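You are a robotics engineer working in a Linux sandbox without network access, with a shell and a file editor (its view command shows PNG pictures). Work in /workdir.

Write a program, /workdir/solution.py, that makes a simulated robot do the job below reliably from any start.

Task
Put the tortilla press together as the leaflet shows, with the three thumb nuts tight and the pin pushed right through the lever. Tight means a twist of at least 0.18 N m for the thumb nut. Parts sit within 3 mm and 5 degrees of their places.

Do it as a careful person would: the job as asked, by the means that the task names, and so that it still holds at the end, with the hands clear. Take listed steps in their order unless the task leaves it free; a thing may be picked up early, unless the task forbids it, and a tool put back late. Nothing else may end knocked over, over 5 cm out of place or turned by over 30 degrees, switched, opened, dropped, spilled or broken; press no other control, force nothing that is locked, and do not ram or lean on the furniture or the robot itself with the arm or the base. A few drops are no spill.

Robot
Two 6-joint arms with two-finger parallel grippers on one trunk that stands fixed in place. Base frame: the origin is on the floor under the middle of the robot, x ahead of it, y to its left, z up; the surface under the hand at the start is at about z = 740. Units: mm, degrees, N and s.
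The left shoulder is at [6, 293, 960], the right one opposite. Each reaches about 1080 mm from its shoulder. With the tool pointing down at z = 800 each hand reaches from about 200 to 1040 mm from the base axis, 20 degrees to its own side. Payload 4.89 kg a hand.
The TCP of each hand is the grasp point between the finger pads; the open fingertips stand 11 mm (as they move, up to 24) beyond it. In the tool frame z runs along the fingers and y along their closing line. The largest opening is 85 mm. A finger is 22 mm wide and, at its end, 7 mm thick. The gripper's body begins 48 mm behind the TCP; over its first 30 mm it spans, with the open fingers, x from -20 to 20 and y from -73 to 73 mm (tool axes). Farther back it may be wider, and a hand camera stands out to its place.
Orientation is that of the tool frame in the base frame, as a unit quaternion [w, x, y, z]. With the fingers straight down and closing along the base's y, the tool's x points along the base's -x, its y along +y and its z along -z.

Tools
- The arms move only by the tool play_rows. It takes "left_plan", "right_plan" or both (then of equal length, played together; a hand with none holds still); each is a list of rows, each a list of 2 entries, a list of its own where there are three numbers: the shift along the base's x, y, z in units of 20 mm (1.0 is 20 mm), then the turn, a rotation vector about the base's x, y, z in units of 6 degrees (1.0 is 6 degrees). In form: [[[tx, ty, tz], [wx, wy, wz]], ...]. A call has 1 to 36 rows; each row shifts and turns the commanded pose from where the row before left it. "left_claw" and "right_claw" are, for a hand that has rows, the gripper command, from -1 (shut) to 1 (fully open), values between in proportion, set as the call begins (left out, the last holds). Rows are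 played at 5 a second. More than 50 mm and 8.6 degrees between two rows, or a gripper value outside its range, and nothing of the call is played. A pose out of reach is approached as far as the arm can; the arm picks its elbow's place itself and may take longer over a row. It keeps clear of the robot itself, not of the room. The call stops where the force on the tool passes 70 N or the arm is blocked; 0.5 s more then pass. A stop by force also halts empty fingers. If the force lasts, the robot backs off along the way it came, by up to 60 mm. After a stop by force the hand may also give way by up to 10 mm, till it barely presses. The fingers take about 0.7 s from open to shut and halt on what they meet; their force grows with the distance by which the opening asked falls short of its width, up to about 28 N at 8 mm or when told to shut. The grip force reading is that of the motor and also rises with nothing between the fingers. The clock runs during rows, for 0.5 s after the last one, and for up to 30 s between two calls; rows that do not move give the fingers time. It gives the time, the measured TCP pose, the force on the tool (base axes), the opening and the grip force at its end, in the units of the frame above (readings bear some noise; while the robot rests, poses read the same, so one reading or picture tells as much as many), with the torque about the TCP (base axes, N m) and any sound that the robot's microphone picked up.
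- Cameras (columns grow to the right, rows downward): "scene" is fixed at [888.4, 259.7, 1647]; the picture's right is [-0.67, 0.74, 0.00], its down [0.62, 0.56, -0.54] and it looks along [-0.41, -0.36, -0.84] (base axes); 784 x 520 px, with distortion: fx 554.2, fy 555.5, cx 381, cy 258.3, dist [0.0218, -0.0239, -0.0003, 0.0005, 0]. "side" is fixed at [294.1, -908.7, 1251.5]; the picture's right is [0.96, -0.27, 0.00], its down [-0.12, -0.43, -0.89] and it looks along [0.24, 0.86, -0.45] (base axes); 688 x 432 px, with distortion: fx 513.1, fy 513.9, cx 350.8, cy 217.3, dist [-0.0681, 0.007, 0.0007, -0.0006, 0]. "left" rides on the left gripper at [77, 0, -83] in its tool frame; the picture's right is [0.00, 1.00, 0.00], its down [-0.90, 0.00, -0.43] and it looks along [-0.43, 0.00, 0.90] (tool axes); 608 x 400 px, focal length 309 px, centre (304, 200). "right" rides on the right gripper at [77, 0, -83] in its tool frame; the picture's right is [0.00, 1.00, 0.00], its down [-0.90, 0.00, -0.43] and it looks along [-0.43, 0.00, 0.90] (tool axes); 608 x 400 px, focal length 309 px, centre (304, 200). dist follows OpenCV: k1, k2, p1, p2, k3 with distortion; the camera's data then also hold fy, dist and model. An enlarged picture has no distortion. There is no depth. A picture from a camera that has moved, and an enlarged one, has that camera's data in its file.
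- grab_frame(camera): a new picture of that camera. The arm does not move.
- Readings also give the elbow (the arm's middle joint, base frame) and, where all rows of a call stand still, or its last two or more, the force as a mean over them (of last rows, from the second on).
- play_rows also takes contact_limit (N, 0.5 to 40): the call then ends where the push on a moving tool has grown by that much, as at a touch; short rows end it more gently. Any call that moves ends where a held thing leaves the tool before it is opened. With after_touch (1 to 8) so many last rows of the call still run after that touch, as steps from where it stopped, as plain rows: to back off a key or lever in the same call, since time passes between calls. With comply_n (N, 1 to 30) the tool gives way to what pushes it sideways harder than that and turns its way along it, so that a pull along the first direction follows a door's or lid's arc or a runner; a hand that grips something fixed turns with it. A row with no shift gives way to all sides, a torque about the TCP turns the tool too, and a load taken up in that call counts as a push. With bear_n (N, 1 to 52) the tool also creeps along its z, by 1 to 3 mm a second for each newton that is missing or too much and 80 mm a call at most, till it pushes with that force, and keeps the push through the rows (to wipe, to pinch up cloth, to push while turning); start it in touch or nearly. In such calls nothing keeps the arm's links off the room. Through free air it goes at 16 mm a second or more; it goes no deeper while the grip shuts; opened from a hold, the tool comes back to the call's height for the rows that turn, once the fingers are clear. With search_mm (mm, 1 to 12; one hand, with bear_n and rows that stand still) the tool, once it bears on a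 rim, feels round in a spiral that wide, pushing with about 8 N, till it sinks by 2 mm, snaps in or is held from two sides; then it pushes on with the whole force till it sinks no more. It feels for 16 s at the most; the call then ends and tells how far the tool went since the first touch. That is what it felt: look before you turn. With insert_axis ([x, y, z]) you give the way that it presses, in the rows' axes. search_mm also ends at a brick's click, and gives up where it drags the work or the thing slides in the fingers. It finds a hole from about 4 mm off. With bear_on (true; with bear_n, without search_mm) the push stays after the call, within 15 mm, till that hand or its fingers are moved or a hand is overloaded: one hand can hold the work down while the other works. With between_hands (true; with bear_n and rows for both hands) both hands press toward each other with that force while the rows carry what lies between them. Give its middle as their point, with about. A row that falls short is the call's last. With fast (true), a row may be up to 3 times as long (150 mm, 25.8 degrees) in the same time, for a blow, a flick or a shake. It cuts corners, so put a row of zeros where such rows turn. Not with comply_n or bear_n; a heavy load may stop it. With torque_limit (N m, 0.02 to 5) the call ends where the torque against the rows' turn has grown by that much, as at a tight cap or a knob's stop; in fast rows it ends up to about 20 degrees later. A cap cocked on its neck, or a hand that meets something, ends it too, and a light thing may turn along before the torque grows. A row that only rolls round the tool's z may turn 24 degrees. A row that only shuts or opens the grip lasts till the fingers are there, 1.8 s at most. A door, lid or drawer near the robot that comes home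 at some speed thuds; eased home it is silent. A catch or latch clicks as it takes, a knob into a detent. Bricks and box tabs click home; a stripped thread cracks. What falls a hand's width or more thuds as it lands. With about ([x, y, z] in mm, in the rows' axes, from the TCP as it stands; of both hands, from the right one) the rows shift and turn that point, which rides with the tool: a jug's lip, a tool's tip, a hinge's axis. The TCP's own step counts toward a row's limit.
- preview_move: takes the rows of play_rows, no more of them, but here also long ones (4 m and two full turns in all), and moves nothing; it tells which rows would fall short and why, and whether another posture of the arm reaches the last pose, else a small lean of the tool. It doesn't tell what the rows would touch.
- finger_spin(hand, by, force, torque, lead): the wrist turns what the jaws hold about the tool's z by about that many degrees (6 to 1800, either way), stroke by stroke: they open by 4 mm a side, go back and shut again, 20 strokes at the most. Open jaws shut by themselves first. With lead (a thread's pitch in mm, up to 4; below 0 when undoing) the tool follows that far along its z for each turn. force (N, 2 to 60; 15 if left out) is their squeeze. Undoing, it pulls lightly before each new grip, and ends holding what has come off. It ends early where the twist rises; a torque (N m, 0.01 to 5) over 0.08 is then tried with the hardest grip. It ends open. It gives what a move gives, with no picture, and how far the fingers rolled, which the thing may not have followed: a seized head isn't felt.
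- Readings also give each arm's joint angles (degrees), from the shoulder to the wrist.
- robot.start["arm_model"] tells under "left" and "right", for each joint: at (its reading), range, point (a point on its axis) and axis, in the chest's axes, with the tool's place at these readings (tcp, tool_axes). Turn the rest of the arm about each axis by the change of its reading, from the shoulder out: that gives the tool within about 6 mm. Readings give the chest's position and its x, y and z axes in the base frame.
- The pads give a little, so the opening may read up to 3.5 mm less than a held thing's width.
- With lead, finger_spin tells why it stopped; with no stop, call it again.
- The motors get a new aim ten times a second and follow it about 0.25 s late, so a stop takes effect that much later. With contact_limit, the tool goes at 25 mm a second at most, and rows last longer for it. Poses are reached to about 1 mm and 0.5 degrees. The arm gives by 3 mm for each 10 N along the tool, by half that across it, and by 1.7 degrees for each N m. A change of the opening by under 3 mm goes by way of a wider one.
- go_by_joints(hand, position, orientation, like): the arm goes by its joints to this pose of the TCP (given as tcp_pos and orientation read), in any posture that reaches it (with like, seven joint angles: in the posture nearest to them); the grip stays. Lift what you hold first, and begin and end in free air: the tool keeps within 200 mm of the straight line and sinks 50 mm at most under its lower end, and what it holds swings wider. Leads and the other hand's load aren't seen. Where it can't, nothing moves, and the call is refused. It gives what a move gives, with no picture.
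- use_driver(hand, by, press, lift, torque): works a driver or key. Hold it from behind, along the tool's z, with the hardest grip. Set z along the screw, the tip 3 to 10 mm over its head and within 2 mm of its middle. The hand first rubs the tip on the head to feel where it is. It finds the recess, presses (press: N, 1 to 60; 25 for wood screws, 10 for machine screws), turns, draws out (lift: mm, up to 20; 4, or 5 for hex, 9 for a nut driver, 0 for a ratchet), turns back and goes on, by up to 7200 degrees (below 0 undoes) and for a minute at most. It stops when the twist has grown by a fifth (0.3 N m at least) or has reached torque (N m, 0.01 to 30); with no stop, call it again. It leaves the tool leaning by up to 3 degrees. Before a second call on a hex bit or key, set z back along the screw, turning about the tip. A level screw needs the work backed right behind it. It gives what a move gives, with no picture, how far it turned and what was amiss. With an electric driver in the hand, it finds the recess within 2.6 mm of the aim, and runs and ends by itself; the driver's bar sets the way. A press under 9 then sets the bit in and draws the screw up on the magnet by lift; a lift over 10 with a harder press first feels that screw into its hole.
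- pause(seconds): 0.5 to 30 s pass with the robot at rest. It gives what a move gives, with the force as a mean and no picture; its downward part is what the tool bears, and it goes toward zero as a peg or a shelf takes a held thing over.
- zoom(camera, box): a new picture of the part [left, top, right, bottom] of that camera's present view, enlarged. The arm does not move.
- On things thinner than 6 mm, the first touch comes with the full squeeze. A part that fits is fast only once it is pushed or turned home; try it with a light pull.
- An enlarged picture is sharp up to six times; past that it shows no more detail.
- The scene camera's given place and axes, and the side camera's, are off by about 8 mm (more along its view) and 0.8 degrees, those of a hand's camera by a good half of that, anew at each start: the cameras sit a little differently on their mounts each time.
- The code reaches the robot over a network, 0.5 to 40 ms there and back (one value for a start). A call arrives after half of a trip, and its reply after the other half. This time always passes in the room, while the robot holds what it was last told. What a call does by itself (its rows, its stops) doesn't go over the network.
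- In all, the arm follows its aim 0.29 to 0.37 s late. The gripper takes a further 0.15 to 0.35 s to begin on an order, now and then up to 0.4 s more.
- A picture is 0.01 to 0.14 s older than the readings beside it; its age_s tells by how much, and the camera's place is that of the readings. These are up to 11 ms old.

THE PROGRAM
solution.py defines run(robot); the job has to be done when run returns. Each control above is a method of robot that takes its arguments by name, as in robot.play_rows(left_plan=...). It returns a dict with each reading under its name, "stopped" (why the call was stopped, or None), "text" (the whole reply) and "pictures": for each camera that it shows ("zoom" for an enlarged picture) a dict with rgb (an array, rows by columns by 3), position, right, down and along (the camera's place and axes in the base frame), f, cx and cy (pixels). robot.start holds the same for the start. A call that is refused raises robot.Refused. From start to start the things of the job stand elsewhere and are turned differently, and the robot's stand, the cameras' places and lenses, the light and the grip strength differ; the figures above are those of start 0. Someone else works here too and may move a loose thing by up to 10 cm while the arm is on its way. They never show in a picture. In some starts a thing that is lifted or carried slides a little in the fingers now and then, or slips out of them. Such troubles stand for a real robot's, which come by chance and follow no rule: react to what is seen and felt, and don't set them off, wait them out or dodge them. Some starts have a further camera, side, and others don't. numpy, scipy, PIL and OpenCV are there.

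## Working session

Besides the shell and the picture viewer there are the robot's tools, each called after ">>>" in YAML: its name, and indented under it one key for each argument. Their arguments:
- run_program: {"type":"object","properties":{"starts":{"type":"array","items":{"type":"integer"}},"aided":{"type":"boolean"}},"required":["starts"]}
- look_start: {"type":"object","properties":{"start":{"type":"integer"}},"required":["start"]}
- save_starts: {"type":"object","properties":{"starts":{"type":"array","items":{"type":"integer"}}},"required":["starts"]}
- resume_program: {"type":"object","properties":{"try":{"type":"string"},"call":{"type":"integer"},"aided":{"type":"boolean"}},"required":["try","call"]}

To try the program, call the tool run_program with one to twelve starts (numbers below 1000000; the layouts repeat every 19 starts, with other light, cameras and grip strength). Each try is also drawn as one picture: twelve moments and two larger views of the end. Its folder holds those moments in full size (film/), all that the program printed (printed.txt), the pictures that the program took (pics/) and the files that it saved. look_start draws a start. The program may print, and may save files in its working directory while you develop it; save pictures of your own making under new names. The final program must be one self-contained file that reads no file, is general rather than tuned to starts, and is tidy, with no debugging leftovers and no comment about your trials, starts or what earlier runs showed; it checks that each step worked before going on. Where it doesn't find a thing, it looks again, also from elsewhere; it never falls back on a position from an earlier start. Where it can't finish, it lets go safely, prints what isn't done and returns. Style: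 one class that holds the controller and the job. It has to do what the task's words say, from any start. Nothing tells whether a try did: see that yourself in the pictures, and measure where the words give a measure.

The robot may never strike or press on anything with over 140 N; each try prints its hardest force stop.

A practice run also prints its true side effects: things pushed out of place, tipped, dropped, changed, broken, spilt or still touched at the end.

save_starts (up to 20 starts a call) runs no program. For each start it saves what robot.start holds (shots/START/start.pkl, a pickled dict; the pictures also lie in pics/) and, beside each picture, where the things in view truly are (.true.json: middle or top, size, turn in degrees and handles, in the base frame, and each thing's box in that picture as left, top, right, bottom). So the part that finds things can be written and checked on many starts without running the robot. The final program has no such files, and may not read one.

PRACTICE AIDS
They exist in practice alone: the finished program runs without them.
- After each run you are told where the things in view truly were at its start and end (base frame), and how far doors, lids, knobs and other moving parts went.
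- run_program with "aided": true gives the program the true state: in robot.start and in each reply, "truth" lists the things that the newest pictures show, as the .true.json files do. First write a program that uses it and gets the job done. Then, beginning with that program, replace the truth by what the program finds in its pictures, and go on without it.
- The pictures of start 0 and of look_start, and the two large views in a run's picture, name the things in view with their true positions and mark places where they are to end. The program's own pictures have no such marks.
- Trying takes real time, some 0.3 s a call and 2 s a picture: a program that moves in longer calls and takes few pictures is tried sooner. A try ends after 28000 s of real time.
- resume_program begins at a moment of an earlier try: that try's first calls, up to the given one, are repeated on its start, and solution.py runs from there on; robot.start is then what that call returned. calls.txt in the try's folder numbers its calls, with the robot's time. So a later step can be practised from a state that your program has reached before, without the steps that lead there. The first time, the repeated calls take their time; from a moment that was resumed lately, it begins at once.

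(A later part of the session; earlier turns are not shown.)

```bash
cd /workdir && cat src/c_edges.py src/d_search.py
```

```text
# ---------------------------------------------------------------- pictures

def make_view(picture, mount=np.eye(4)):
    """A picture with its camera's pose; mount corrects the camera's place on the hand."""
    axes = Rotation.from_matrix(np.column_stack([picture[k] for k in ("right", "down", "along")]))
    told = frame(*axes.as_matrix().T, picture["position"])
    return SimpleNamespace(rgb=cv2.GaussianBlur(picture["rgb"].astype(np.float32), (0, 0), 0.7), told=told,
                           pose=told @ mount, f=picture["f"], centre=np.array([picture["cx"], picture["cy"]]) - 0.5,
                           blockers=[])


def project(view, points):
    local = (points - view.pose[:3, 3]) @ view.pose[:3, :3]
    return view.f * local[..., :2] / np.maximum(local[..., 2:], 1.0) + view.centre


def sample(image, pixels):
    flat = pixels.reshape(len(pixels), -1, 2).astype(np.float32)
    values = cv2.remap(image, flat, None, cv2.INTER_LINEAR, borderMode=cv2.BORDER_REPLICATE)
    return values.reshape(pixels.shape[:-1] + image.shape[2:])


def inside(view, pixels, margin=0):
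    return np.all((pixels >= margin) & (pixels <= np.array(view.rgb.shape[1::-1]) - 1 - margin), axis=-1)


def match_edges(model, pose, view, reach, others=()):
    """Seeks the picture's edge across each visible model edge, up to reach mm away.

    Gives the model points, the way across each edge, the miss along it in mm, and a weight.
    """
    eye = view.pose[:3, 3]
    points, tangents, line = visible_edges(model, carry(inv(pose), eye))
    points, tangents = carry(pose, points), tangents @ pose[:3, :3].T
    keep = inside(view, project(view, points), 3) & ((points - eye) @ view.pose[:3, 2] > 20)
    keep &= np.abs(np.sum(tangents * unit(points - eye), axis=1)) < 0.97
    for solids, at in [*view.blockers, *others]:
        back = inv(at)
        keep[keep] = ~hidden(solids, carry(back, eye), carry(back, points[keep]))
    points, tangents, line = points[keep], tangents[keep], line[keep]
    if len(points) < 6:
        return None
    across = unit(np.cross(points - eye, tangents))
    pixels = project(view, points)
    along = unit(project(view, points + tangents) - pixels)
    normal = along[:, ::-1] * [-1, 1]
    scale = np.sum((project(view, points + across) - pixels) * normal, axis=1)
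    normal, scale = normal * np.sign(scale)[:, None], np.abs(scale)
    half = int(np.ceil(max(2.0, reach * np.median(scale))))
    steps = np.arange(-half - 2, half + 3)
    spots = (pixels[:, None, None] + steps[:, None, None] * normal[:, None, None]
             + np.array([-1.5, 0, 1.5])[:, None] * along[:, None, None])
    colours = sample(view.rgb, spots).mean(2)
    slope = np.linalg.norm(colours[:, 2:] - colours[:, :-2], axis=2)
    contrast = slope / (np.linalg.norm(colours[:, 1:-1], axis=2) + 40)
    peak = (slope[:, 1:-1] >= slope[:, :-2]) & (slope[:, 1:-1] > slope[:, 2:])
    merit = peak * np.tanh(contrast[:, 1:-1] / 0.12) * np.exp(-1.2 * (steps[2:-2] / half) ** 2)
    best, rows = merit.argmax(1), np.arange(len(points))
    left, top, right = (slope[rows, best + k] for k in range(3))
    offset = steps[best + 2] + np.clip(0.5 * (right - left) / np.maximum(2 * top - left - right, 1e-6), -0.5, 0.5)
    weight = peak[rows, best] * np.clip((contrast[rows, best + 1] - 0.015) / 0.06, 0, 1)
    return SimpleNamespace(points=points, across=across, miss=offset / scale, weight=weight, scale=scale, line=line)


def edge_equations(match, centre, reach):
    """The normal equations for a twist about centre that brings the model onto the matched edges."""
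    rows = np.hstack([match.across, np.radians(np.cross(match.points - centre, match.across))])
    spread = 0.12 + 0.4 / match.scale
    weight = match.weight / spread ** 2 / (1 + (match.miss / np.maximum(0.3 * reach, spread)) ** 2) ** 2
    weight /= np.maximum(1, np.bincount(match.line)[match.line] / 8) ** 0.5
    return rows.T @ (rows * weight[:, None]), rows.T @ (weight * match.miss)


def stiffness(spreads, axes=np.eye(3)):
    """How firmly a pose is believed, from its spreads along (mm) and about (degrees) these axes."""
    both = np.kron(np.eye(2), axes)
    return both @ np.diag(1 / np.square(spreads, dtype=float)) @ both.T


def twist_between(a, b, point):
    """The twist about a point of the part that leads from its pose a to its pose b."""
    return np.r_[carry(b, point) - carry(a, point), turn_between(a, b)]


def fit(model, guess, views, reaches, belief, others=(), start=None):
    """Draws the model onto the pictures' edges, seeking them less far away in each round."""
    pose = guess if start is None else start
    for reach in reaches:
        centre = carry(pose, model.middle)
        left, right = belief.copy(), belief @ twist_between(pose, guess, model.middle)
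        for view in views:
            match = match_edges(model, pose, view, reach, others)
            if match:
                terms = edge_equations(match, centre, reach)
                left, right = left + terms[0], right + terms[1]
        pose = nudge(pose, np.linalg.solve(left, right), centre)
    return pose


def count_edges(model, pose, views, others, long=np.inf):
    """How many of the model's visible edge points the pictures bear out, and how many there are.

    The points of an edge that has more than long of them count for less.
    """
    good = count = 0
    for match in filter(None, (match_edges(model, pose, view, 2.0, others) for view in views)):
        share = np.maximum(1, np.bincount(match.line)[match.line] / long) ** -0.5
        good += np.sum(share * match.weight * np.exp(-0.5 * (match.miss / (0.35 + 0.5 / match.scale)) ** 2))
        count += share.sum()
    return good, count


def support(model, pose, views, others=(), long=np.inf):
    """The share of the model's visible edges that the pictures bear out."""
    good, count = count_edges(model, pose, views, others, long)
    return good / (count + 10)


def evidence(model, pose, views, others=()):
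    """Ranks poses of one part: the more of the pictures' edges a pose explains, the better."""
    good, count = count_edges(model, pose, views, others)
    return good - 0.3 * count


# ---------------------------------------------------------------- finding parts

PAINTS = ("dark", "light", "pale", "red", "brass", "black", "grey")
EDGE_SPOTS, FACE_SPOTS = 48, 32


def grey_cast(rgb):
    """The colour that grey things take in this picture, against green."""
    colours = rgb[::4, ::4].reshape(-1, 3).astype(float)
    colours = colours[(colours.min(1) > 50) & (colours.max(1) < 245)]
    ratios, cast = np.log(colours / colours[:, 1:2]), np.zeros(3)
    for width in (0.15, 0.12, 0.1, 0.08, 0.06, 0.05, 0.05, 0.04, 0.04):
        weight = np.exp(-0.5 * np.sum((ratios - cast) ** 2, axis=1) / width ** 2)
        cast = weight @ ratios / (weight.sum() + 1e-9)
    return np.exp(cast)


def band(values, low, high, soft):
    return np.clip(np.minimum(values - low, high - values) / soft + 0.5, 0, 1)


def paint_maps(rgb, cast):
    """For each paint, how well each pixel's colour suits it."""
    hue, sat, value = cv2.split(cv2.cvtColor((rgb / cast / 255).astype(np.float32), cv2.COLOR_RGB2HSV))
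    hue = wrap(hue)
    glare = band(rgb[..., 1], 232, 300, 20)
    maps = {"dark": band(hue, 5, 24, 5) * band(sat, 0.24, 2, 0.12),
            "light": band(hue, 22, 38 + 12 * band(rgb[..., 0], 240, 300, 20), 5) * band(sat, 0.22, 2, 0.1),
            "pale": np.maximum(band(hue, 34, 70, 5) * band(sat, 0.12, 0.58, 0.08), glare),
            "red": band(hue, -20, 6, 5) * band(sat, 0.45, 2, 0.15),
            "brass": np.maximum(band(hue, 31, 75, 5) * band(sat + 0.012 * np.maximum(hue - 45, 0), 0.64, 2, 0.12),
                                0.5 * glare),
            "black": band(value, -1, 0.28, 0.14) * band(sat * value, -1, 0.06, 0.04),
            "grey": band(sat, -1, 0.14, 0.08) * band(value, 0.15, 2, 0.1)}
    return np.dstack([maps[paint] for paint in PAINTS]).astype(np.float32)


def edge_distances(rgb):
    """For each of eight directions, each pixel's distance from an edge that runs that way."""
    light = np.log(rgb + 25)
    dx, dy = (cv2.Sobel(light, cv2.CV_32F, *order) * 250 for order in ((1, 0), (0, 1)))
    edges = cv2.Canny(dx.astype(np.int16), dy.astype(np.int16), 45, 80, L2gradient=True) > 0
    doubled = np.arctan2(2 * (dx * dy).sum(2), (dx * dx - dy * dy).sum(2))
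    layers = [~(edges & (np.cos(doubled - k * np.pi / 4) < -0.7)) for k in range(8)]
    return np.dstack([cv2.distanceTransform(layer.astype(np.uint8), cv2.DIST_L2, 3) for layer in layers])


def silhouette(view, solids, pose, grow=0):
    mask = np.zeros(view.rgb.shape[:2], np.uint8)
    for solid in solids:
        corners = carry(pose, solid.corners)
        if ((corners - view.pose[:3, 3]) @ view.pose[:3, 2]).min() > 5:
            cv2.fillConvexPoly(mask, cv2.convexHull(project(view, corners).round().astype(np.int32)), 1)
    return cv2.dilate(mask, np.ones((2 * grow + 1,) * 2, np.uint8)) > 0


def study(view):
    """Adds to a view what the search reads: paints, edges, and where the fingers leave it free."""
    if not hasattr(view, "paints"):
        view.paints, view.edges = paint_maps(view.rgb, view.cast), edge_distances(view.rgb).clip(0, 99)
        view.free = ~silhouette(view, *view.blockers[0], 3)
        view.free[[0, -1]] = view.free[:, [0, -1]] = False
    return view


@functools.cache
def aspects(name):
    """For each side from which a part can be seen: spots on its edges, next to them, and on its faces."""
    model, chance = PARTS[name], np.random.default_rng(0)
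    inner, paints = [], []
    solids = [s for s in model.solids if s.paint in PAINTS]
    for s in solids:
        low, high = s.corners.min(0), s.corners.max(0)
        points = chance.uniform(low, high, (int(np.sort(high - low)[1:].prod() / 25) + 30, 3))
        points = points[depth_in([s], points) > min(2, 0.2 * (high - low).min())]
        inner.extend(points)
        paints.extend([PAINTS.index(s.paint)] * len(points))
    order = np.concatenate([chance.permutation(np.flatnonzero(np.equal(paints, p)))[:120] for p in set(paints)])
    inner, paints = np.array(inner)[order], np.array(paints)[order]
    spots = np.zeros((7, 7, 7, 2 * EDGE_SPOTS + FACE_SPOTS, 3), np.float32)
    wanted = np.zeros((7, 7, 7, FACE_SPOTS), int)
    for side in itertools.product(range(-3, 4), repeat=3):
        if 2.1 < np.linalg.norm(side) < 3.9:
            eye = model.middle + 350 * unit(np.array(side, float))
            points, tangents, _ = visible_edges(model, eye)
            edge = np.linspace(0, len(points) - 1, EDGE_SPOTS).astype(int)
            seen = np.ones(len(inner), bool)
            for p in set(paints):
                seen[paints == p] = ~hidden([s for s in solids if s.paint != PAINTS[p]], eye, inner[paints == p])
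            face = np.flatnonzero(seen)[np.linspace(0, seen.sum() - 1, FACE_SPOTS).astype(int)]
            spots[side] = np.vstack([points[edge], points[edge] + tangents[edge], inner[face]])
            wanted[side] = paints[face]
    return spots, wanted, inner[paints == PAINTS.index(model.mark)]


def look_up(view, pixels):
    """The rows and columns of these pixels, held within the picture."""
    height, width = view.free.shape
    return (np.clip(pixels[..., 1] + 0.5, 0, height - 1).astype(int),
            np.clip(pixels[..., 0] + 0.5, 0, width - 1).astype(int))


def likeness(name, poses, views, slack):
    """How well each of many poses explains the views' edges, to within slack mm, and their colours."""
    if len(poses) > 1000:
        return np.concatenate([likeness(name, poses[k:k + 1000], views, slack) for k in range(0, len(poses), 1000)])
    spots, wanted, _ = aspects(name)
    sums, counts = np.zeros((2, len(poses))), np.zeros((2, len(poses)))
    for view in views:
        local = (inv(view.pose) @ poses).astype(np.float32)
        middles = local[:, :3, :3] @ PARTS[name].middle + local[:, :3, 3]
        near = inside(view, project(view, carry(view.pose, middles)), -60) & (middles[:, 2] > 40)
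        local, middles = local[near], middles[near]
        sides = tuple(np.round(-3 * unit(np.einsum("nji,nj->ni", local[:, :3, :3], middles))).astype(int).T)
        points = spots[sides] @ local[:, :3, :3].transpose(0, 2, 1) + local[:, None, :3, 3]
        pixels = points[..., :2] * (view.f / np.maximum(points[..., 2:], 1)) + view.centre.astype(np.float32)
        edge, ahead, face = np.split(pixels, [EDGE_SPOTS, 2 * EDGE_SPOTS], axis=1)
        way = np.round(np.arctan2(*(ahead - edge).T[::-1]).T * 8 / np.pi).astype(int) % 8
        edge, face = look_up(view, edge), look_up(view, face)
        fits = 1 / (1 + (view.edges[*edge, way] / (0.8 + slack * view.f / middles[:, 2:])) ** 2)
        for k, (values, free) in enumerate(((fits, view.free[edge]), (view.paints[*face, wanted[sides]], view.free[face]))):
            sums[k, near] += (values * free).mean(1)
            counts[k, near] += free.mean(1)
    edges, colours = (sums + 0.02) / (counts + 0.1)
    return edges * (0.25 + 0.75 * colours)


def scatter(poses, point, spreads, chance, axes=np.eye(3)):
    """The poses, each shifted and turned about a point of the part by chance."""
    twists = chance.normal(size=(len(poses), 2, 3)) * np.reshape(spreads, (2, 3)) @ axes.T
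    result = poses.copy()
    result[:, :3, :3] = Rotation.from_rotvec(twists[:, 1], degrees=True).as_matrix() @ poses[:, :3, :3]
    result[:, :3, 3] += twists[:, 0] + (poses[:, :3, :3] - result[:, :3, :3]) @ point
    return result


def apart(model, poses, pose):
    """How far each of the poses puts the part from where pose puts it, its symmetries allowed for."""
    probes = np.hstack([model.middle + np.diag(np.ptp(model.corners, axis=0)) / 2 * s for s in (-1, 1)]).reshape(-1, 3)
    placed = probes @ poses[..., :3, :3].swapaxes(-1, -2) + poses[..., None, :3, 3]
    return np.min([np.linalg.norm(placed - carry(pose @ same, probes), axis=-1).max(-1) for same in model.same], axis=0)


def best_of(model, poses, merits, count, spacing):
    """The best poses that differ from each other by more than spacing."""
    poses, chosen = poses[np.argsort(-merits)[:40 * count]], []
    while len(poses) and len(chosen) < count:
        chosen.append(poses[0])
        poses = poses[apart(model, poses, poses[0]) > spacing]
    return np.array(chosen)


def climb(name, poses, views, spreads, counts, axes=np.eye(3), others=()):
    """Improves the best of the poses by ever finer random trials; counts tells how many go on each time."""
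    model, chance = PARTS[name], np.random.default_rng(0)
    slack = float(np.clip(model.size / 30, 1.5, 5))
    poses = best_of(model, poses, likeness(name, poses, views, slack), counts[0], 2.5 * slack)
    for count, fineness in zip(counts[1:], np.geomspace(1, 0.2, len(counts) - 1)):
        for _ in range(2):
            trials = scatter(np.repeat(poses, 40, axis=0), model.middle, np.multiply(spreads, fineness), chance, axes)
            trials[::40] = poses
            merits = (likeness(name, trials, views, slack * fineness) * ~crowded(name, trials, others)).reshape(-1, 40)
            poses = trials.reshape(-1, 40, 4, 4)[np.arange(len(poses)), merits.argmax(1)]
        poses = best_of(model, poses, merits.max(1), count, slack)
    return poses


def paint_seen(views, paint, points):
    """How well each point has this paint in the views that show it."""
    total, count = np.zeros(len(points)), np.zeros(len(points))
    for view in views:
        at = look_up(view, project(view, points))
        total += view.paints[*at, PAINTS.index(paint)] * view.free[at]
        count += view.free[at]
    return total / np.maximum(count, 1)


def resting_poses(name, places, count):
    """Poses in which the thing rests with its mark over one of the places; a part may also lean."""
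    model, chance = PARTS[name], np.random.default_rng(0)
    upright = np.array([turn_onto(up, Z)[:3, :3] for up in model.ups])
    leaning = chance.normal(size=(count, 3)) * [15, 15, 0] * (chance.random((count, 1)) < 0.3) * (name in LOOSE)
    spins = Rotation.from_rotvec(np.outer(chance.uniform(-np.pi, np.pi, count), Z))
    axes = (spins * Rotation.from_rotvec(leaning, degrees=True)).as_matrix()
    axes = axes @ upright[chance.integers(len(upright), size=count)]
    marks, places = chance.choice(aspects(name)[2], count), chance.choice(places, count)
    poses = np.tile(np.eye(4), (count, 1, 1))
    poses[:, :3, :3] = axes
    poses[:, :3, 3] = places - np.einsum("nij,nj->ni", axes, marks)
    poses[:, 2, 3] = places[:, 2] - (axes[:, 2] @ model.corners.T).min(1)
    return poses


def merit(name, pose, views, others=()):
    """How well one fitted pose is borne out, from 0 to 1."""
    return float(np.sqrt(likeness(name, pose[None], views, 0.8)[0] * support(PARTS[name], pose, views, others)))


def mark_at(name, poses):
    """Where the middle of the thing's telling paint is, in one pose or in many."""
    return poses[..., :3, :3] @ aspects(name)[2].mean(0) + poses[..., :3, 3]


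def crowded(name, poses, others):
    """Which of the poses would put the thing's mark into the bulk of another thing, or next to one of its kind."""
    result = np.zeros(len(poses), bool)
    for solids, at in others:
        bulk, margin = [s for s in solids if s.paint != "steel"], 10 if solids is PARTS[name].solids else 1.5
        result |= depth_in(bulk, carry(inv(at), mark_at(name, poses))) > -margin
    return result


def best_fits(name, poses, views, others):
    """The best of these poses, fitted to the views, each with its merit, best first."""
    model = PARTS[name]
    tilt = 300 / model.size
    spreads = np.array([model.size / 30, model.size / 30, 2.5, tilt + 3, tilt + 3, tilt + 5])
    if name not in LOOSE:
        spreads[2:5] = 0.01
    poses = poses[~crowded(name, poses, others)]
    if not len(poses):
        return []
    poses = np.array([fit(model, pose, views, (3, 2, 1.5, 1), stiffness(spreads), others)
                      for pose in climb(name, poses, views, spreads, (50, 20, 10, 6, 5), others=others)])
    fits = [(merit(name, pose, views, others), pose) for pose in poses[~crowded(name, poses, others)]]
    return sorted(fits, key=lambda found: -found[0])


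def search(name, views, places, others=()):
    """The thing's likeliest poses with their merits, best first. places are points on what it may rest on."""
    model = PARTS[name]
    height = min(np.median(aspects(name)[2][:, 2]) - model.corners[:, 2].min(), 40)
    weight = paint_seen(views, model.mark, places + height * Z) ** 4 + 1e-9
    for solids, pose in others:
        weight[depth_in(solids, carry(inv(pose), places + max(height, 9) * Z)) > -4] = 1e-12
    places = np.random.default_rng(0).choice(places, 4000, p=weight / weight.sum())
    return best_fits(name, resting_poses(name, places, 6000 * len(model.ups)), views, others)


def refine(name, guess, views, spreads, others=(), axes=np.eye(3), starts=6, pivot=None):
    """The best fit of the part near a guess that may be off by about these spreads, turned about pivot."""
    model, belief = PARTS[name], stiffness(spreads, axes)
    pivot = model.middle if pivot is None else pivot
    poses = scatter(np.tile(guess, (100 * starts, 1, 1)), pivot, spreads, np.random.default_rng(0), axes)
    poses = climb(name, poses, views, np.divide(spreads, 2), (starts, starts // 2, 2, 2), axes)
    fits = [fit(model, guess, views, (3, 2, 1.5, 1, 1), belief, others, start) for start in (guess, *poses)]
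    return max(fits, key=lambda pose: merit(name, pose, views, others))


def righted(model, pose, up):
    """The pose turned about the part's middle till this direction points straight up."""
    middle = carry(pose, model.middle)
    return shift(middle) @ turn_onto(up, Z) @ shift(-middle) @ pose


def at_rest(model, pose):
    """The pose turned into the nearest of the ways in which the part can rest."""
    ups = [(pose @ same)[:3, :3] @ up for same in model.same for up in model.ups]
    return righted(model, pose, min(ups, key=lean))


def resting_fits(model, pose, views, others):
    """Fits of the part lying at rest, begun at places all round this pose."""
    rest, belief = at_rest(model, pose), stiffness([3, 3, 3, 0.01, 0.01, 5])
    return [fit(model, rest, views, (2, 1.5, 1, 1), belief, others, shift(*aside) @ rest)
            for aside in itertools.product((-1.5, 0, 1.5), repeat=3)]


def tidy(name, pose):
    """The same pose, told with the part's top as near to up as it goes, and level if it nearly is."""
    model = PARTS[name]
    if name == "pin" and abs(pose[2, 0]) < 0.9:
        across = unit(np.cross(Z, pose[:3, 0]))
        pose = frame(pose[:3, 0], across, np.cross(pose[:3, 0], across), pose[:3, 3])
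    pose = max((pose @ same for same in model.same), key=lambda other: other[2, 2])
    return righted(model, pose, pose[:3, 2]) if np.radians(lean(pose[:3, 2])) * model.size < 2 else pose


def fit_mount(guess, views):
    """Fits the base and the camera's place on the hand together, from views all round the base."""
    model, pose, mount = PARTS["base"], guess, np.eye(4)
    belief = stiffness([20, 20, 5, 0.01, 0.01, 5])
    alone = [inv(view.pose) @ refine("base", guess, [view], [7, 7, 7, 0.5, 0.5, 1]) for view in views]
    for step, reach in enumerate((1.5, 1.5, 4, 3, 3, 2, 2, 1.5, 1, 1, 1)):
        centre = carry(pose, model.middle)
        left, right = np.zeros((12, 12)), np.zeros(12)
        left[:6, :6], left[6:, 6:] = belief, stiffness([4, 4, 9, 0.6, 0.6, 0.6])
        right[:6] = belief @ twist_between(pose, guess, model.middle)
        for view, seen in zip(views, alone):
            view.pose = view.told @ mount
            at = view.pose @ seen if step < 2 else pose
            match = match_edges(model, at, view, reach)
            if match:
                axes = view.pose[:3, :3]
                camera = np.kron(np.eye(2), axes)
                camera[:3, 3:] = np.radians(np.cross(axes.T, centre - view.pose[:3, 3]).T)
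                both = np.hstack([np.eye(6), -camera])
                firm, pull = edge_equations(match, centre, reach)
                left += both.T @ firm @ both
                right += both.T @ (pull + firm @ twist_between(pose, at, model.middle))
        change = np.linalg.solve(left, right)
        pose, mount = nudge(pose, change[:6], centre), mount @ shift(change[6:9]) @ turn(change[9:])
    for view in views:
        view.pose = view.told @ mount
    return pose, mount
```

```bash
cd /workdir && cat src/e_room.py src/f_arm.py src/g_plan.py src/x_dev.py
```

```text
# ---------------------------------------------------------------- the room on the table

CELL, CORNER = 3.0, np.array([180.0, -780.0])
GRID = CORNER + CELL * np.mgrid[:360, :500].transpose(1, 2, 0)
IN_REACH = np.hypot(GRID[..., 0], np.abs(GRID[..., 1]) - 293) < 970


def cell(points):
    """The row and column of the grid under each point."""
    return tuple(np.clip(((points[..., :2] - CORNER) / CELL).round().astype(int), 0, np.array(GRID.shape[:2]) - 1).T)


def table_top(views, height):
    """Which cells belong to the table: the hull of the widest grey surface at its height."""
    grey = paint_seen(views, "grey", np.insert(GRID, 2, height, axis=2).reshape(-1, 3)).reshape(GRID.shape[:2])
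    grey = cv2.morphologyEx((grey > 0.7).astype(np.uint8), cv2.MORPH_OPEN, np.ones((4, 4), np.uint8))
    _, labels, stats, _ = cv2.connectedComponentsWithStats(grey)
    large = np.flatnonzero(stats[1:, cv2.CC_STAT_AREA] > 0.25 * stats[1:, cv2.CC_STAT_AREA].max(initial=0)) + 1
    if not len(large):
        return np.ones(GRID.shape[:2], bool)
    hull = cv2.convexHull(cv2.findNonZero(np.isin(labels, large).astype(np.uint8)))
    return cv2.erode(cv2.fillConvexPoly(np.zeros_like(grey), hull, 1), np.ones((3, 3), np.uint8)) > 0


def relief(things, table, margin=0):
    """The height of the topmost surface within margin mm of each cell."""
    heights = np.full(GRID.shape[:2], table, np.float32)
    for solids, pose in things:
        for s in solids:
            corners, normals = carry(pose, s.corners), s.normals @ pose[:3, :3].T
            patch = tuple(slice(a, b + 1) for a, b in zip(cell(corners.min(0)), cell(corners.max(0))))
            rise = np.where(np.abs(normals[:, 2]) < 1e-6, 1e-6, normals[:, 2])
            planes = (s.offsets + normals @ pose[:3, 3] - GRID[patch] @ normals[:, :2].T) / rise
            top, bottom = planes[..., rise > 0].min(-1), planes[..., rise < 0].max(-1)
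            heights[patch] = np.where(top > bottom, np.maximum(top, heights[patch]), heights[patch])
    return cv2.dilate(heights, cv2.getStructuringElement(cv2.MORPH_ELLIPSE, (2 * round(margin / CELL) + 1,) * 2))


def clearance(points, things, table):
    """About how far the points keep from the table and the things, up to 10 mm."""
    least = min(10, points[:, 2].min() - table)
    for solids, pose in things:
        local, corners = carry(inv(pose), points), np.vstack([s.corners for s in solids])
        near = np.all((local > corners.min(0) - least) & (local < corners.max(0) + least), axis=1)
        if least > 0 and near.any():
            least = min(least, -depth_in(solids, local[near]).max())
    return least

# ---------------------------------------------------------------- the arms

JOINTS = (0, 1, 3, 4, 5, 6)
STILL = [[0, 0, 0], [0, 0, 0]]


def arm_chain(model, chest):
    """An arm's six turning joints in the base frame, at the readings of the start."""
    pick = {key: np.array(model[key], float)[list(JOINTS)] for key in ("at", "range", "point", "axis")}
    axes = Rotation.from_matrix(np.transpose(model["tool_axes"])).as_matrix()
    return SimpleNamespace(at=pick["at"], range=pick["range"], points=carry(chest, pick["point"]),
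                           axes=unit(pick["axis"] @ chest[:3, :3].T), tool=chest @ frame(*axes.T, model["tcp"]))


def forward(chain, angles):
    """The tool's pose at these joint angles, and a point on and the axis of each joint."""
    turns = Rotation.from_rotvec(chain.axes * (angles - chain.at)[:, None], degrees=True).as_matrix()
    pose, points, axes = np.eye(4), [], []
    for rotation, point, axis in zip(turns, chain.points, chain.axes):
        points.append(carry(pose, point))
        axes.append(pose[:3, :3] @ axis)
        pose = pose @ frame(*rotation.T, point - rotation @ point)
    return pose @ chain.tool, np.array(points), np.array(axes)


def joints_for(chain, goal):
    """Joint angles, in the start's posture, that reach the goal well within their ranges; else None."""
    angles = chain.at.copy()
    spin = turn_between(chain.tool, goal)[2]
    angles[5] += spin * chain.axes[5, 2]
    for _ in range(40):
        pose, points, axes = forward(chain, angles)
        miss = twist_between(pose, goal, np.zeros(3))
        if np.abs(miss).max() < 0.05:
            angles[5] = wrap(angles[5])
            room = min((angles - chain.range[:, 0]).min(), (chain.range[:, 1] - angles).min())
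            return angles if room > 6 and angles[2] > 20 and 25 < angles[4] < 155 else None
        step = np.linalg.lstsq(np.vstack([np.radians(np.cross(axes, pose[:3, 3] - points)).T, axes.T]), miss)[0]
        angles += step / max(1.0, np.abs(step).max() / 25)
    return None


def wrist_points(chain, angles):
    """Points all round the wrist's links and the forearm's end."""
    elbow, outer, inner = forward(chain, angles)[1][2:5]
    centres = np.vstack([np.linspace(inner, outer, 3), np.linspace(outer, elbow, 9)[1:4]])
    ways = unit(np.array([way for way in itertools.product((-1, 0, 1), repeat=3) if any(way)], float))
    return (centres[:, None] + 58 * ways).reshape(-1, 3)


def curve(start, end, bows, count):
    """Evenly spaced points on a way that bows aside early and late, by these shares of its length."""
    share = np.linspace(0, 1, 60)[:, None]
    aside = 3 * share * (1 - share) * (bows[0] * (1 - share) + bows[1] * share)
    points = start + share * (end - start) + aside * np.cross(Z, end - start)
    run = np.r_[0, np.cumsum(np.linalg.norm(np.diff(points, axis=0), axis=1) + 1e-9)]
    return np.column_stack([np.interp(np.linspace(0, run[-1], count), run, values) for values in points.T])


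def rows_along(poses, mm=45.0, degrees=8.0):
    """The rows of play_rows that lead through these poses."""
    rows = []
    for a, b in zip(poses, poses[1:]):
        way, spin = b[:3, 3] - a[:3, 3], turn_between(a, b)
        count = int(max(1, np.ceil(np.linalg.norm(way) / mm), np.ceil(np.linalg.norm(spin) / degrees)))
        rows += [[(way / count / 20).tolist(), (spin / count / 6).tolist()]] * count
    return rows


# ---------------------------------------------------------------- the leaflet's steps, and grasps

def step(name, seat, hover, lead, probes, way=-Z, within=2.5, follows=(0, 0, 0)):
    """A part goes along way onto its seat in the press's frame, from hover mm off.

    lead is its point that has to meet first; it is seated when its probes are within so many mm.
    The fork has play on its studs; follows tells by what share of that the seat moves along each axis.
    """
    return SimpleNamespace(name=name, seat=seat, hover=hover, lead=np.array(lead, float), probes=probes,
                           way=way, within=within, follows=follows)


THREAD = 5.8    # how far a nut goes down from where its thread takes, to tight
FORK_SEAT = shift(-111, 0, 25)


def nut_step(name, x, y, tight):
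    return step(name, shift(x, y, tight + THREAD), 12, (0, 0, -8.5), [(0, 0, -8.5), (0, 0, 8.5)])


STEPS = [step("plate", shift(-11.85, 0, 25), 20, (103.2, 0, 10), [(103.2, 0, 10), (20, -50, 0), (20, 50, 0)]),
         step("block", shift(104.05, 0, 46.8), 30, (10.45, 0, -6), [(10.45, -34, 0), (10.45, 34, 0), (-20, 0, 0)]),
         nut_step(NUTS[0], 114.5, 0, 61.4),
         step("fork", FORK_SEAT, 29, (0, 0, 0), [(0, -60, 0), (0, 60, 0), (0, 0, 64)]),
         nut_step(NUTS[1], -111, 60.2, 45.1),
         nut_step(NUTS[2], -111, -60.2, 45.1),
         step("lever", shift(1, 0, 88.7), 32, (-112, 0, 0), [(-112, -10, 0), (-112, 10, 0), (0, 0, 0)],
              within=2.0, follows=(0.5, 1, 0)),
         step("pin", shift(-111, -24, 88.8) @ turn(Z, 90), 63, (55, 0, 0), [(0, 0, 0), (30, 0, 0)],
              way=Y, within=1.8, follows=(1, 1, 0))]


@functools.cache
def grasps(name):
    """Every way to grip a part: the tool's pose in the part's frame, the width, the lean that
    the hand has once the part is upright, and how little that grip is liked."""
    model, result = PARTS[name], []
    same = np.array(model.same)
    for rank, (point, closing, width, depths) in enumerate(model.grips):
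        first = X if closing[2] else -Z
        for angle, flip, (shallow, depth) in itertools.product(range(0, 360, 15), (1, -1), enumerate(depths)):
            y, z = flip * closing, turn(closing, angle)[:3, :3] @ first
            tool = frame(np.cross(y, z), y, z, point + z * (depth - tip_reach(width)))
            askew = lean(-(same @ tool)[:, :3, 2]).min()
            dislike = 0.4 * rank + 0.8 * shallow + askew / 8 + (name in ("pin", "lever") and tool[0, 0] > 0.5)
            result += [SimpleNamespace(tool=turned @ tool, width=width, askew=askew, dislike=dislike, exact=True)
                       for turned in same]
    return result


def makeshift_grasps(name, pose):
    """Grips from above on whatever two opposite spots a part that lies askew offers; they only serve to lift it clear."""
    model, result = PARTS[name], []
    low, high = model.corners.min(0), model.corners.max(0)
    bulk = np.random.default_rng(0).uniform(low, high, (20000, 3))
    bulk = np.vstack([bulk[depth_in(model.solids, bulk) > 0], model.points])
    for yaw, slant, aside in itertools.product(range(0, 360, 10), (0, -20, 20), (0, -0.15, 0.15)):
        tool = shift(bulk.mean(0)) @ inv(frame(*pose[:3, :3].T, np.zeros(3))) @ turn(Z, yaw) @ turn(Y, slant) @ DOWN
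        points = carry(inv(tool), bulk) - aside * model.size * X
        points = points[np.abs(points[:, 0]) < 10]
        if len(points) < 20 or not 8 < np.ptp(points[:, 1]) < 70:
            continue
        left, right = (points[side * points[:, 1] > (side * points[:, 1]).max() - 1.2] for side in (-1, 1))
        width, span = round(np.ptp(points[:, 1])), right.mean(0) - left.mean(0)
        skew = np.degrees(np.arctan2(np.hypot(span[0], span[2]), span[1]))
        for depth in (7, 4, 2.5):
            tip = max(left[:, 2].min(), right[:, 2].min()) + depth
            if skew < 27 and tip - min(left[:, 2].max(), right[:, 2].max()) < 33:
                centre = aside * model.size, (left[:, 1].min() + right[:, 1].max()) / 2, tip - tip_reach(width)
                result.append(SimpleNamespace(tool=tool @ shift(*centre), width=width, askew=0, exact=False,
                                              dislike=width / 5 + skew / 10 + 10 * abs(aside) + 6 / depth))
    return result


def cheapest(options, extra):
    """Of (cost, option) pairs, the option whose cost and extra(option) together are least; None if all are endless."""
    best, least = None, np.inf
    for cost, option in sorted(options, key=lambda pair: pair[0]):
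        if cost >= least:
            break
        cost += extra(option)
        if cost < least:
            best, least = option, cost
    return best


def viewpoint(target, yaw, pitch, distance):
    """The tool's pose from which its camera looks at the target, pitch degrees off straight down."""
    camera = turn(Z, yaw) @ turn(Y, 25.5 - pitch) @ DOWN @ CAMERA
    camera[:3, 3] = target - distance * camera[:3, 2]
    return camera @ inv(CAMERA)

import pickle, os, time, traceback
np.set_printoptions(suppress=True, precision=2, linewidth=200)
CALLS=[0]; T0=time.process_time()
def log(*a):
    with open('log.txt','a') as f: print(f'[{CALLS[0]}]',*[round(float(x), 2) if isinstance(x, (float, np.floating)) else x for x in a],file=f)
def show(T): return f"{T[:3,3].round(1)}{turn_between(np.eye(4), T).round(1)}"
def note(r): return [l[:160] for l in r['text'].split('\n') if l and not l.startswith(('left','right','chest','clock'))]
def overlay(view,items,k=1):
    im=np.ascontiguousarray(np.clip(view.rgb[:,:,::-1],0,255).astype(np.uint8))
    for m,T in items:
        p,t,l=visible_edges(m,carry(inv(T),view.pose[:3,3]))
        for u in project(view,carry(T,p)):
            if abs(u).max()<5000: cv2.circle(im,(int(round(u[0]*16)),int(round(u[1]*16))),12,(0,255,0),-1,cv2.LINE_AA,4)
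    return im
COUNT=[0]
def save(tag,views,items):
    for v in views:
        COUNT[0]+=1; cv2.imwrite(f'ov_{COUNT[0]:03d}_c{CALLS[0]}_{tag.replace(" ","_")}.jpg',overlay(v,items))
def checkpoint(s,index):
    d={k:v for k,v in vars(s).items() if k not in('robot','reading')}; d['index']=index
    pickle.dump(d,open(f'state_{CALLS[0]}.pkl','wb'))
class Counted:
    def __init__(s,r): s.r=r; s.start=r.start; s.Refused=r.Refused
    def __getattr__(s,n):
        def f(**k):
            r=getattr(s.r,n)(**k); CALLS[0]+=1; return r
        return f
def restore(robot,run,call):
    s=PressBuilder.__new__(PressBuilder); s.robot=Counted(robot); s.reading=robot.start; CALLS[0]=call
    vars(s).update(pickle.load(open(f'/workdir/runs/{run}/state_{call}.pkl','rb')))
    return s
```

```bash
cd /workdir && sed -n 1,390p src/h_ctl.py
```

```text
# ---------------------------------------------------------------- the controller

OPEN = 85            # the widest gap, mm
TALLEST = 105        # no part stands higher than this over the table
MOST_LEAN = 55       # of a hand that sets a part down, degrees
STROKE = 60          # of the wrist on a nut, degrees
TWISTS = (0.3, 0.26, 0.22)      # N m; a nut gets the first of these that the grip can give
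ROUNDS = 14          # of looking and acting, for each step


class PressBuilder:
    """Follows the leaflet. Each round looks at the press and the step's part, and does what is still lacking.

    Whatever isn't as it should be raises RuntimeError, and the round begins anew.
    """

    def __init__(self, robot):
        self.robot, self.reading = robot, robot.start
        chest = frame(*np.array(robot.start["chest axes"]), robot.start["chest position"])
        self.arms = [SimpleNamespace(side=side, sign=sign, chain=arm_chain(robot.start["arm_model"][side], chest),
                                     f=robot.start["pictures"][side]["f"], mount=np.eye(4), bias=np.zeros(6),
                                     size=np.array(robot.start["pictures"][side]["rgb"].shape[1::-1]),
                                     cast=grey_cast(robot.start["pictures"][side]["rgb"]), table=740.0)
                     for side, sign in (("right", -1), ("left", 1))]
        self.arm = self.arms[1]
        self.poses = {}             # where each thing was last seen
        self.riding = {"base"}      # what goes along when the base moves
        self.tight, self.done = set(), set()
        self.load = None
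        self.on_table = None
        self.troubles = 0
        self.balks = collections.Counter()      # how often each arm could not do as it should with each part
        self.chance = np.random.default_rng(0)

    # ------------------------------------------------------------ readings and moves

    def read_pose(self):
        w, x, y, z = self.reading[self.arm.side + "_orientation"]
        return frame(*Rotation.from_quat([x, y, z, w]).as_matrix().T, self.reading[self.arm.side + "_tcp_pos"])

    def tool(self):
        """The tool's pose, with the reading's offset from the hand camera's place taken out."""
        pose = self.read_pose()
        return nudge(pose, self.arm.bias, pose[:3, 3])

    def gap(self):
        return self.reading[self.arm.side + "_finger_gap"]

    def grips(self, width):
        return abs(self.gap() - width) < 4.5 and self.reading[self.arm.side + "_gripper_force"] > 8

    def play(self, rows, gap=None, **options):
        """Plays rows for the working hand; gap is the opening to ask for. Tells why it stopped early, if it did."""
        if gap is not None:
            options[self.arm.side + "_claw"] = float(np.clip(2 * gap / OPEN - 1, -1, 1))
        for first in range(0, len(rows), 36):
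            self.reading = self.robot.play_rows(**{self.arm.side + "_plan": rows[first:first + 36]}, **options)
            if self.reading["stopped"]:
                log('    stop', self.reading["stopped"][:110], self.tool()[:3, 3], self.reading[self.arm.side + "_contact_force"], self.gap())  # dev
                break
        if self.load and not self.grips(self.load.width):
            name, self.poses[self.load.name] = self.load.name, self.tool() @ self.load.held
            self.load = None
            raise RuntimeError(f"the {name} slipped out of the fingers")
        return self.reading["stopped"]

    def move(self, *poses, gap=None, mm=40.0):
        """Goes through the poses in free air."""
        if self.play(rows_along([self.tool(), *poses], mm) + [STILL] * 2, gap):
            raise RuntimeError("the arm was stopped on its way")

    def feel(self, goal, limit=8, mm=5.0, **options):
        """Goes slowly toward the goal; tells whether it got there without meeting anything."""
        return not self.play(rows_along([self.tool(), goal], mm, 3) + [STILL] * 2, contact_limit=limit, **options)

    def route(self, goal, gap):
        """The poses of a way to the goal that passes over all that stands there.

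        A load goes low and round what is tall, and stays over the table, so that it has not far to fall.
        """
        here, chain = self.tool(), self.arm.chain
        start = np.array(self.reading[self.arm.side + "_joint angles"])[list(JOINTS)]
        end = joints_for(chain, goal)
        if end is None:
            raise RuntimeError("a pose is out of reach")
        length = np.linalg.norm(goal[:3, 3] - here[:3, 3])
        count = int(max(length / (15 if self.load else 36), np.abs(end - start).max() / 6.5)) + 2
        hand, heights, low = self.outline(gap), self.skyline(), self.load and length > 60
        turned, outlines = [], []
        for angles in np.linspace(start, end, count):
            turned.append(forward(chain, angles)[0])
            outlines.append(np.vstack([hand, carry(inv(turned[-1]), wrist_points(chain, angles))]))

        def bowed(bows):
            poses = np.array([here, *turned[1:-1], goal])
            poses[:, :3, 3] = curve(here[:3, 3], goal[:3, 3], bows, count)
            levels = [pose[2, 3] + self.lift_needed(pose, points, heights) for pose, points in zip(poses, outlines)]
            least = poses[:, 2, 3].copy()
            if low:
                least[1:-1] = 0
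            poses[:, 2, 3] = np.maximum(maximum_filter1d(levels, 3), least)
            return poses

        def exposure(poses):
            places = np.array([carry(pose @ self.load.held, PARTS[self.load.name].middle) for pose in poses])
            fall = places[:, 2] - self.arm.table + 300 * ~inland[cell(places)]
            return np.linalg.norm(np.diff(places, axis=0), axis=1) @ fall[1:]

        if low:
            inland = cv2.erode(self.on_table.astype(np.uint8), np.ones((29, 29), np.uint8)) > 0
            for poses in sorted(map(bowed, itertools.product(np.linspace(-0.75, 0.75, 11), repeat=2)), key=exposure)[:30]:
                if all(joints_for(chain, pose) is not None for pose in poses[2:-1:3]):
                    return poses
        return bowed((0, 0))

    def travel(self, goal, gap=None):
        """Goes up, over all that stands in the way, and gently down to the goal."""
        path = self.route(goal, max(gap or 0, self.gap()))
        if path[0][2, 3] > self.tool()[2, 3] + 2:
            self.move(path[0], mm=20)
        self.move(*path[1:], gap=gap, mm=25 if self.load else 40)
        if path[-1][2, 3] > goal[2, 3] + 0.5 and not self.feel(goal):
            raise RuntimeError("the hand met something on its way down")

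    def settle(self, goal, point=(0, 0, 0), way=np.zeros(3), within=0.55):
        """Corrects the tool's pose till a point that rides with it is where the goal puts it, across way."""
        for attempt in range(6):
            miss = twist_between(self.tool(), goal, point)
            miss[:3] -= way * (miss[:3] @ way)
            if np.linalg.norm(miss[:3]) < within + 0.05 * attempt and np.abs(miss[3:]).max() < 0.47:
                break
            miss[3:] *= np.abs(miss[3:]) > 0.3
            self.move(nudge(self.tool(), 0.7 * miss, carry(self.tool(), point)), mm=5)
        log('    settled', attempt, miss)  # dev

    def park(self):
        self.travel(shift(470, 490 * self.arm.sign, self.arm.table + 310) @ DOWN, OPEN)

    def use(self, arm):
        if arm is not self.arm:
            self.park()
            self.arm = arm

    # ------------------------------------------------------------ what is in the way

    def things(self, *without):
        """The solids and poses of all that is known to stand on the table."""
        without += (self.load.name,) if self.load else ()
        return [(PARTS[name].solids, pose) for name, pose in self.poses.items() if name not in without]

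    def outline(self, gap):
        """Points all over the hand and its load, in the tool's frame."""
        points = hand_shape(min(round(gap), OPEN)).outline
        return np.vstack([points, carry(self.load.held, PARTS[self.load.name].outline)]) if self.load else points

    def skyline(self):
        """The heights to keep above. Only a load goes low, and only where all parts have been seen."""
        if self.load and all(name in self.poses for name in LOOSE):
            loose = relief(self.things(*self.riding), self.arm.table, 21)
            return np.maximum(relief(self.things(), self.arm.table, 12), loose) + 15
        return np.maximum(relief(self.things(), self.arm.table, 24), self.arm.table + TALLEST) + 16

    @staticmethod
    def lift_needed(tool, points, heights):
        points = carry(tool, points)
        return (heights[cell(points)] - points[:, 2]).max()

    def awkwardness(self, tool, gaps, things, room=1.2):
        """What speaks against a pose of the hand at these openings; endless if it is out of reach or lacks room."""
        points = carry(tool, np.vstack([hand_shape(round(gap)).outline for gap in gaps]))
        if clearance(points, things, self.arm.table) < room:
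            return np.inf
        angles = joints_for(self.arm.chain, tool)
        if angles is None or clearance(wrist_points(self.arm.chain, angles), things, self.arm.table) < 5:
            return np.inf
        return abs(angles[5]) / 150 + 0.6 * max(0, 5 - clearance(points + 4 * Z, things, self.arm.table))

    # ------------------------------------------------------------ looking

    def picture(self, points=None):
        """A view from the working hand's camera, enlarged round these points if any are given."""
        arm, box = self.arm, None
        if points is not None:
            whole = SimpleNamespace(pose=self.tool() @ CAMERA @ arm.mount, f=arm.f, centre=arm.size / 2)
            pixels = np.clip(project(whole, points), 0, arm.size)
            share = max(((np.ptp(pixels, axis=0) + 30) / arm.size).max(), 0.2)
            if share < 0.85:
                corner = np.clip((pixels.min(0) + pixels.max(0) - share * arm.size) / 2, 0, arm.size * (1 - share))
                box = [int(v) for v in (*corner, *(corner + share * arm.size))]
        reply = self.robot.zoom(camera=arm.side, box=box) if box else self.robot.grab_frame(camera=arm.side)
        view = make_view(reply["pictures"]["zoom" if box else arm.side], arm.mount)
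        view.tool, view.cast = view.told @ inv(CAMERA), arm.cast
        view.blockers = [(hand_shape(min(round(self.gap()), OPEN)).in_view, view.tool)]
        arm.bias = twist_between(self.read_pose(), view.tool, np.zeros(3))
        return study(view)

    def look_from(self, poses, count, points=None):
        """Pictures from the first count of these poses that are within reach and clear."""
        views, heights, hand = [], self.skyline(), self.outline(OPEN)
        for pose in poses:
            pose = shift(0, 0, max(0, self.lift_needed(pose, hand, heights) + 1)) @ pose
            if len(views) < count and joints_for(self.arm.chain, pose) is not None:
                self.travel(pose, OPEN)
                views.append(self.picture(points))
        return views

    def look_at(self, target, distance, count=2, points=None):
        """Pictures of a place from several sides, which change after each trouble."""
        aside = (0, 30, -30)[self.troubles % 3]
        sides = ((-45, 28), (45, 28), (0, 12), (0, 42), (-90, 28), (90, 28), (-20, 50), (20, 50))
        return self.look_from([viewpoint(target, yaw + aside, pitch, distance) for yaw, pitch in sides], count, points)

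    def survey(self):
        """Pictures of the working hand's half of the table."""
        aside, table = (0, 25, -25)[self.troubles % 3], self.arm.table
        plan = [(460, 450, 14, 400), (760, 360, 42, 520), (460, 220, 14, 400), (760, 90, 42, 520), (460, -20, 14, 400)]
        return self.look_from([viewpoint(np.array([x, self.arm.sign * y, table]), aside, pitch, distance)
                               for x, y, pitch, distance in plan], len(plan))

    def places(self, name, without, near, radius):
        """Points on which a thing may rest, within radius of near."""
        heights = relief(self.things(name, *without), self.arm.table)
        area = self.on_table & IN_REACH & (np.linalg.norm(GRID - near[:2], axis=2) < radius)
        places = [np.insert(GRID[area], 2, self.arm.table + rise, axis=1) for rise in PARTS[name].perches]
        raised = area & (heights > self.arm.table + 12) & (name in LOOSE)
        return np.vstack([*places, np.column_stack([GRID[raised], heights[raised]])])

    def seek(self, name, views, tries, without=(), near=np.zeros(2), radius=np.inf):
        """Yields the merit and pose of the best fit of a thing in the views, then those at other places."""
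        without = (*without, "pin's rest")
        places = self.places(name, without, near, radius)
        for _ in range(tries):
            found = search(name, views, places, self.things(name, *without)) if views and len(places) else []
            log('  seek', name, [(round(m, 2), carry(T, PARTS[name].middle).round().tolist(), round(lean(T[:3, 2]))) for m, T in found[:2]])  # dev
            if not found or found[0][0] < 0.25:
                return
            mark = mark_at(name, found[0][1])
            if self.on_table[cell(mark)]:
                yield found[0]
            places = places[np.linalg.norm(places[:, :2] - mark[:2], axis=1) > 35]

    def guesses(self, name, without=()):
        """Where a thing may be: where it was last, then what a look round there shows, then the whole table."""
        if name in self.poses:
            yield self.poses[name]
            last = np.r_[self.poses[name][:2, 3], self.arm.table + 15]
            for _, pose in self.seek(name, self.look_at(last, 360, 4), 2, without, last, 230):
                yield pose
        views = self.survey()
        self.use(self.other_arm())
        for _, pose in self.seek(name, views + self.survey(), 3, without):
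            yield pose

    def other_arm(self):
        return self.arms[self.arm is self.arms[0]]

    def arm_for(self, step, pose):
        """The arm for a part that lies so: best one on its side that reaches its seat too, and hasn't balked at it."""
        def beyond(arm, place):
            over = shift(place[:2, 3], arm.table + 150) @ DOWN
            return arm.sign * place[1, 3] < -300 or joints_for(arm.chain, over) is None

        def cost(arm):
            across = arm.sign * (self.poses["base"][1, 3] - pose[1, 3])
            short = any(beyond(arm, self.backed(step, self.seat(step), share)) for share in (0, 1.4))
            return (across + 200 * (arm is not self.arm) + 400 * self.balks[step.name, arm.side]
                    + 2000 * short + 8000 * beyond(arm, pose))

        return min(self.arms, key=cost)

    def note(self, name, pose):
        """Remembers where a thing was seen. A pin that lies level over the board shows where its rest is."""
        pose = self.poses[name] = tidy(name, pose)
        if name == "pin" and abs(pose[2, 3] - self.arm.table - 26) < 4 and abs(pose[2, 0]) < 0.06:
            self.poses["pin's rest"] = shift(pose[:3, 3]) @ turn(Z, heading(pose[:3, 0]))

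    def find(self, step):
        """Measures the pose of the step's part from close by."""
        name, model = step.name, PARTS[step.name]
        others = self.things(name, "pin's rest")
        for guess in self.guesses(name):
            self.use(self.arm_for(step, guess))
            views = self.look_at(carry(guess, model.middle), 250, points=carry(guess, model.corners))
            borne_out = functools.partial(support, model, views=views, others=others)
            tilt = 150 / model.size
            spreads = [3, 3, 3, tilt + 1, tilt + 1, 2 * tilt + 1]
            pose = refine(name, guess, views, spreads, others)
            rivals = (at_rest(model, pose), *(pose @ twin for twin in model.twins))
            fits = [pose, *(refine(name, rival, views, spreads, others) for rival in rivals)]
            if name == "pin" and name in self.riding:
                fits += [fit(model, self.seat(step) @ shift(-back, 0, 0), views, (2, 1.5, 1), stiffness([1] * 6), others)
                         for back in np.arange(0, 40, 1.5)]
            if max(map(borne_out, fits)) < 0.62:
                fits += [other for _, other in self.seek(name, views, 1, near=mark_at(name, guess), radius=50)]
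            rank = functools.partial(evidence, model, views=views, others=others)
            pose = max(fits + resting_fits(model, max(fits, key=rank), views, others), key=rank)
            log('  find', name, show(pose), [round(float(borne_out(T)), 2) for T in (pose, *fits[:3])], [round(evidence(model, T, views, others)) for T in (pose, *fits[:3])], 'merit', merit(name, pose, views, others), 'off', np.linalg.norm(carry(pose, model.middle) - carry(guess, model.middle)))  # dev
            save(name, views, [(model, pose)])  # dev
            alike = name in self.riding or merit(name, pose, views, others) > 0.5
            if borne_out(pose) > 0.55 and alike and not crowded(name, pose[None], others)[0]:
                self.note(name, pose)
                return
        raise RuntimeError(f"the {name} can't be found")

    def fit_press(self, step, views, trust):
        """The base's pose as the views show it together with the parts that are on it, and its support.

        A pose aside of the known one has to be better by trust.
        """
        guess, names = self.poses["base"], sorted(self.riding - {step.name})
        press = joined([(PARTS[name], inv(guess) @ self.poses[name]) for name in names])
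        others, belief = self.things(*names, *BOARDS), stiffness([4, 4, 0.01, 0.01, 0.01, 1.5])
        best, most = guess, -np.inf
        for x, y, yaw in itertools.product((0, -4, 4), (0, -4, 4), (0, -1.5, 1.5)):
            pose = fit(press, guess, views, (3, 2, 1.5, 1, 1), belief, others, guess @ shift(x, y, 0) @ turn(Z, yaw))
            value = support(press, pose, views, others) - trust * any((x, y, yaw))
            if value > most:
                best, most, at = pose, value, (x, y, yaw)
            if most > 0.7 - trust:
                break
        log('  press', show(best), [round(float(most), 2)], 'moved', twist_between(guess, best, np.zeros(3))[[0, 1, 5]], at, (x, y, yaw))  # dev
        save('press', views[:1], [(press, best)])  # dev
        return best, most

    def move_press(self, pose):
        change = pose @ inv(self.poses["base"])
        self.poses.update({name: change @ self.poses[name] for name in self.riding})

    def find_press(self, step):
        """Measures the base's pose, from over the step's seat; the plate, once on, tells where to look for it."""
        model, known = PARTS["base"], dict(self.poses)
        sign = "plate" if "plate" in self.done else "base"
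        for guess in self.guesses(sign, tuple(self.riding)):
            guess = guess @ inv(known[sign]) @ known["base"]
            guess = shift(guess[:2, 3], self.arm.table) @ turn(Z, heading(guess[:3, 0]))
            self.move_press(guess)
            views = self.look_at(carry(guess, (0.5 * step.seat[0, 3], 0, 30)), 280, points=carry(guess, model.corners))
            pose, value = self.fit_press(step, views, 0.02)
            if value > 0.45:
                firm = stiffness([0.3, 0.3, 0.01, 0.01, 0.01, 0.15])
                self.move_press(pose)
                self.move_press(fit(model, pose, views, (1.5, 1, 1), firm, self.things("base", *BOARDS)))
                log('  base', show(self.poses["base"]), twist_between(pose, self.poses["base"], np.zeros(3))[[0, 1, 5]])  # dev
                return
            self.poses.update(known)
        raise RuntimeError("the base can't be found")

    def calibrate(self):
        """Finds the base, and with it where the working hand's camera sits. Gives the views of the table."""
        model, table_views = PARTS["base"], self.survey()
        self.on_table = table_top(table_views, self.arm.table)
        for _, guess in self.seek("base", table_views, 3):
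            middle = carry(guess, (0, 0, 30))
            sides = ((0, 15, 330), (80, 40, 300), (50, 10, 250), (0, 40, 260), (-50, 10, 250), (-80, 30, 300))
            views = self.look_from([viewpoint(middle, -self.arm.sign * yaw, pitch, distance)
                                    for yaw, pitch, distance in sides], len(sides), carry(guess, model.corners))
            for view in views:
                view.pose = view.told
            pose, mount = fit_mount(guess, views)
            log('  calibrated', self.arm.side, len(views), show(pose), show(mount), [round(support(model, pose, [v]), 2) for v in views])  # dev
            if len(views) > 3 and min(support(model, pose, [view]) for view in views) > 0.5:
                self.poses["base"], self.arm.mount, self.arm.table = pose, mount, pose[2, 3]
                for view in table_views:
                    view.pose = view.told @ mount
                return table_views
        raise RuntimeError("the base can't be found")

    def take_stock(self, views):
        """Finds the leaflet, the boards and the parts in views of the whole table."""
        self.on_table = table_top(views, self.arm.table)
        x, y, _ = self.poses["base"][:3, 3]
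        stands = np.array([shift(x + dx, y + dy, self.arm.table) @ turn(Z, yaw) for dx in range(110, 360, 8)
                           for dy in range(-180, 181, 12) for yaw in range(-18, 19, 3)])
        for value, pose in best_fits("leaflet", stands, views, ())[:1]:
            log('  leaflet', value, show(pose))  # dev
            self.poses["leaflet"] = pose
        boards = sorted(BOARDS, key=lambda name: -next(self.seek(name, views, 1), [0])[0])
        for name in (*boards, *LOOSE):
            for _, pose in itertools.islice(self.seek(name, views, 3), 1):
                self.note(name, pose)
        save('stock', views, [(PARTS[n], T) for n, T in self.poses.items()])  # dev

    # ------------------------------------------------------------ planning

    def seat(self, step):
        """Where the step's part belongs."""
        base = self.poses["base"]
        if not any(step.follows):
            return base @ step.seat
```

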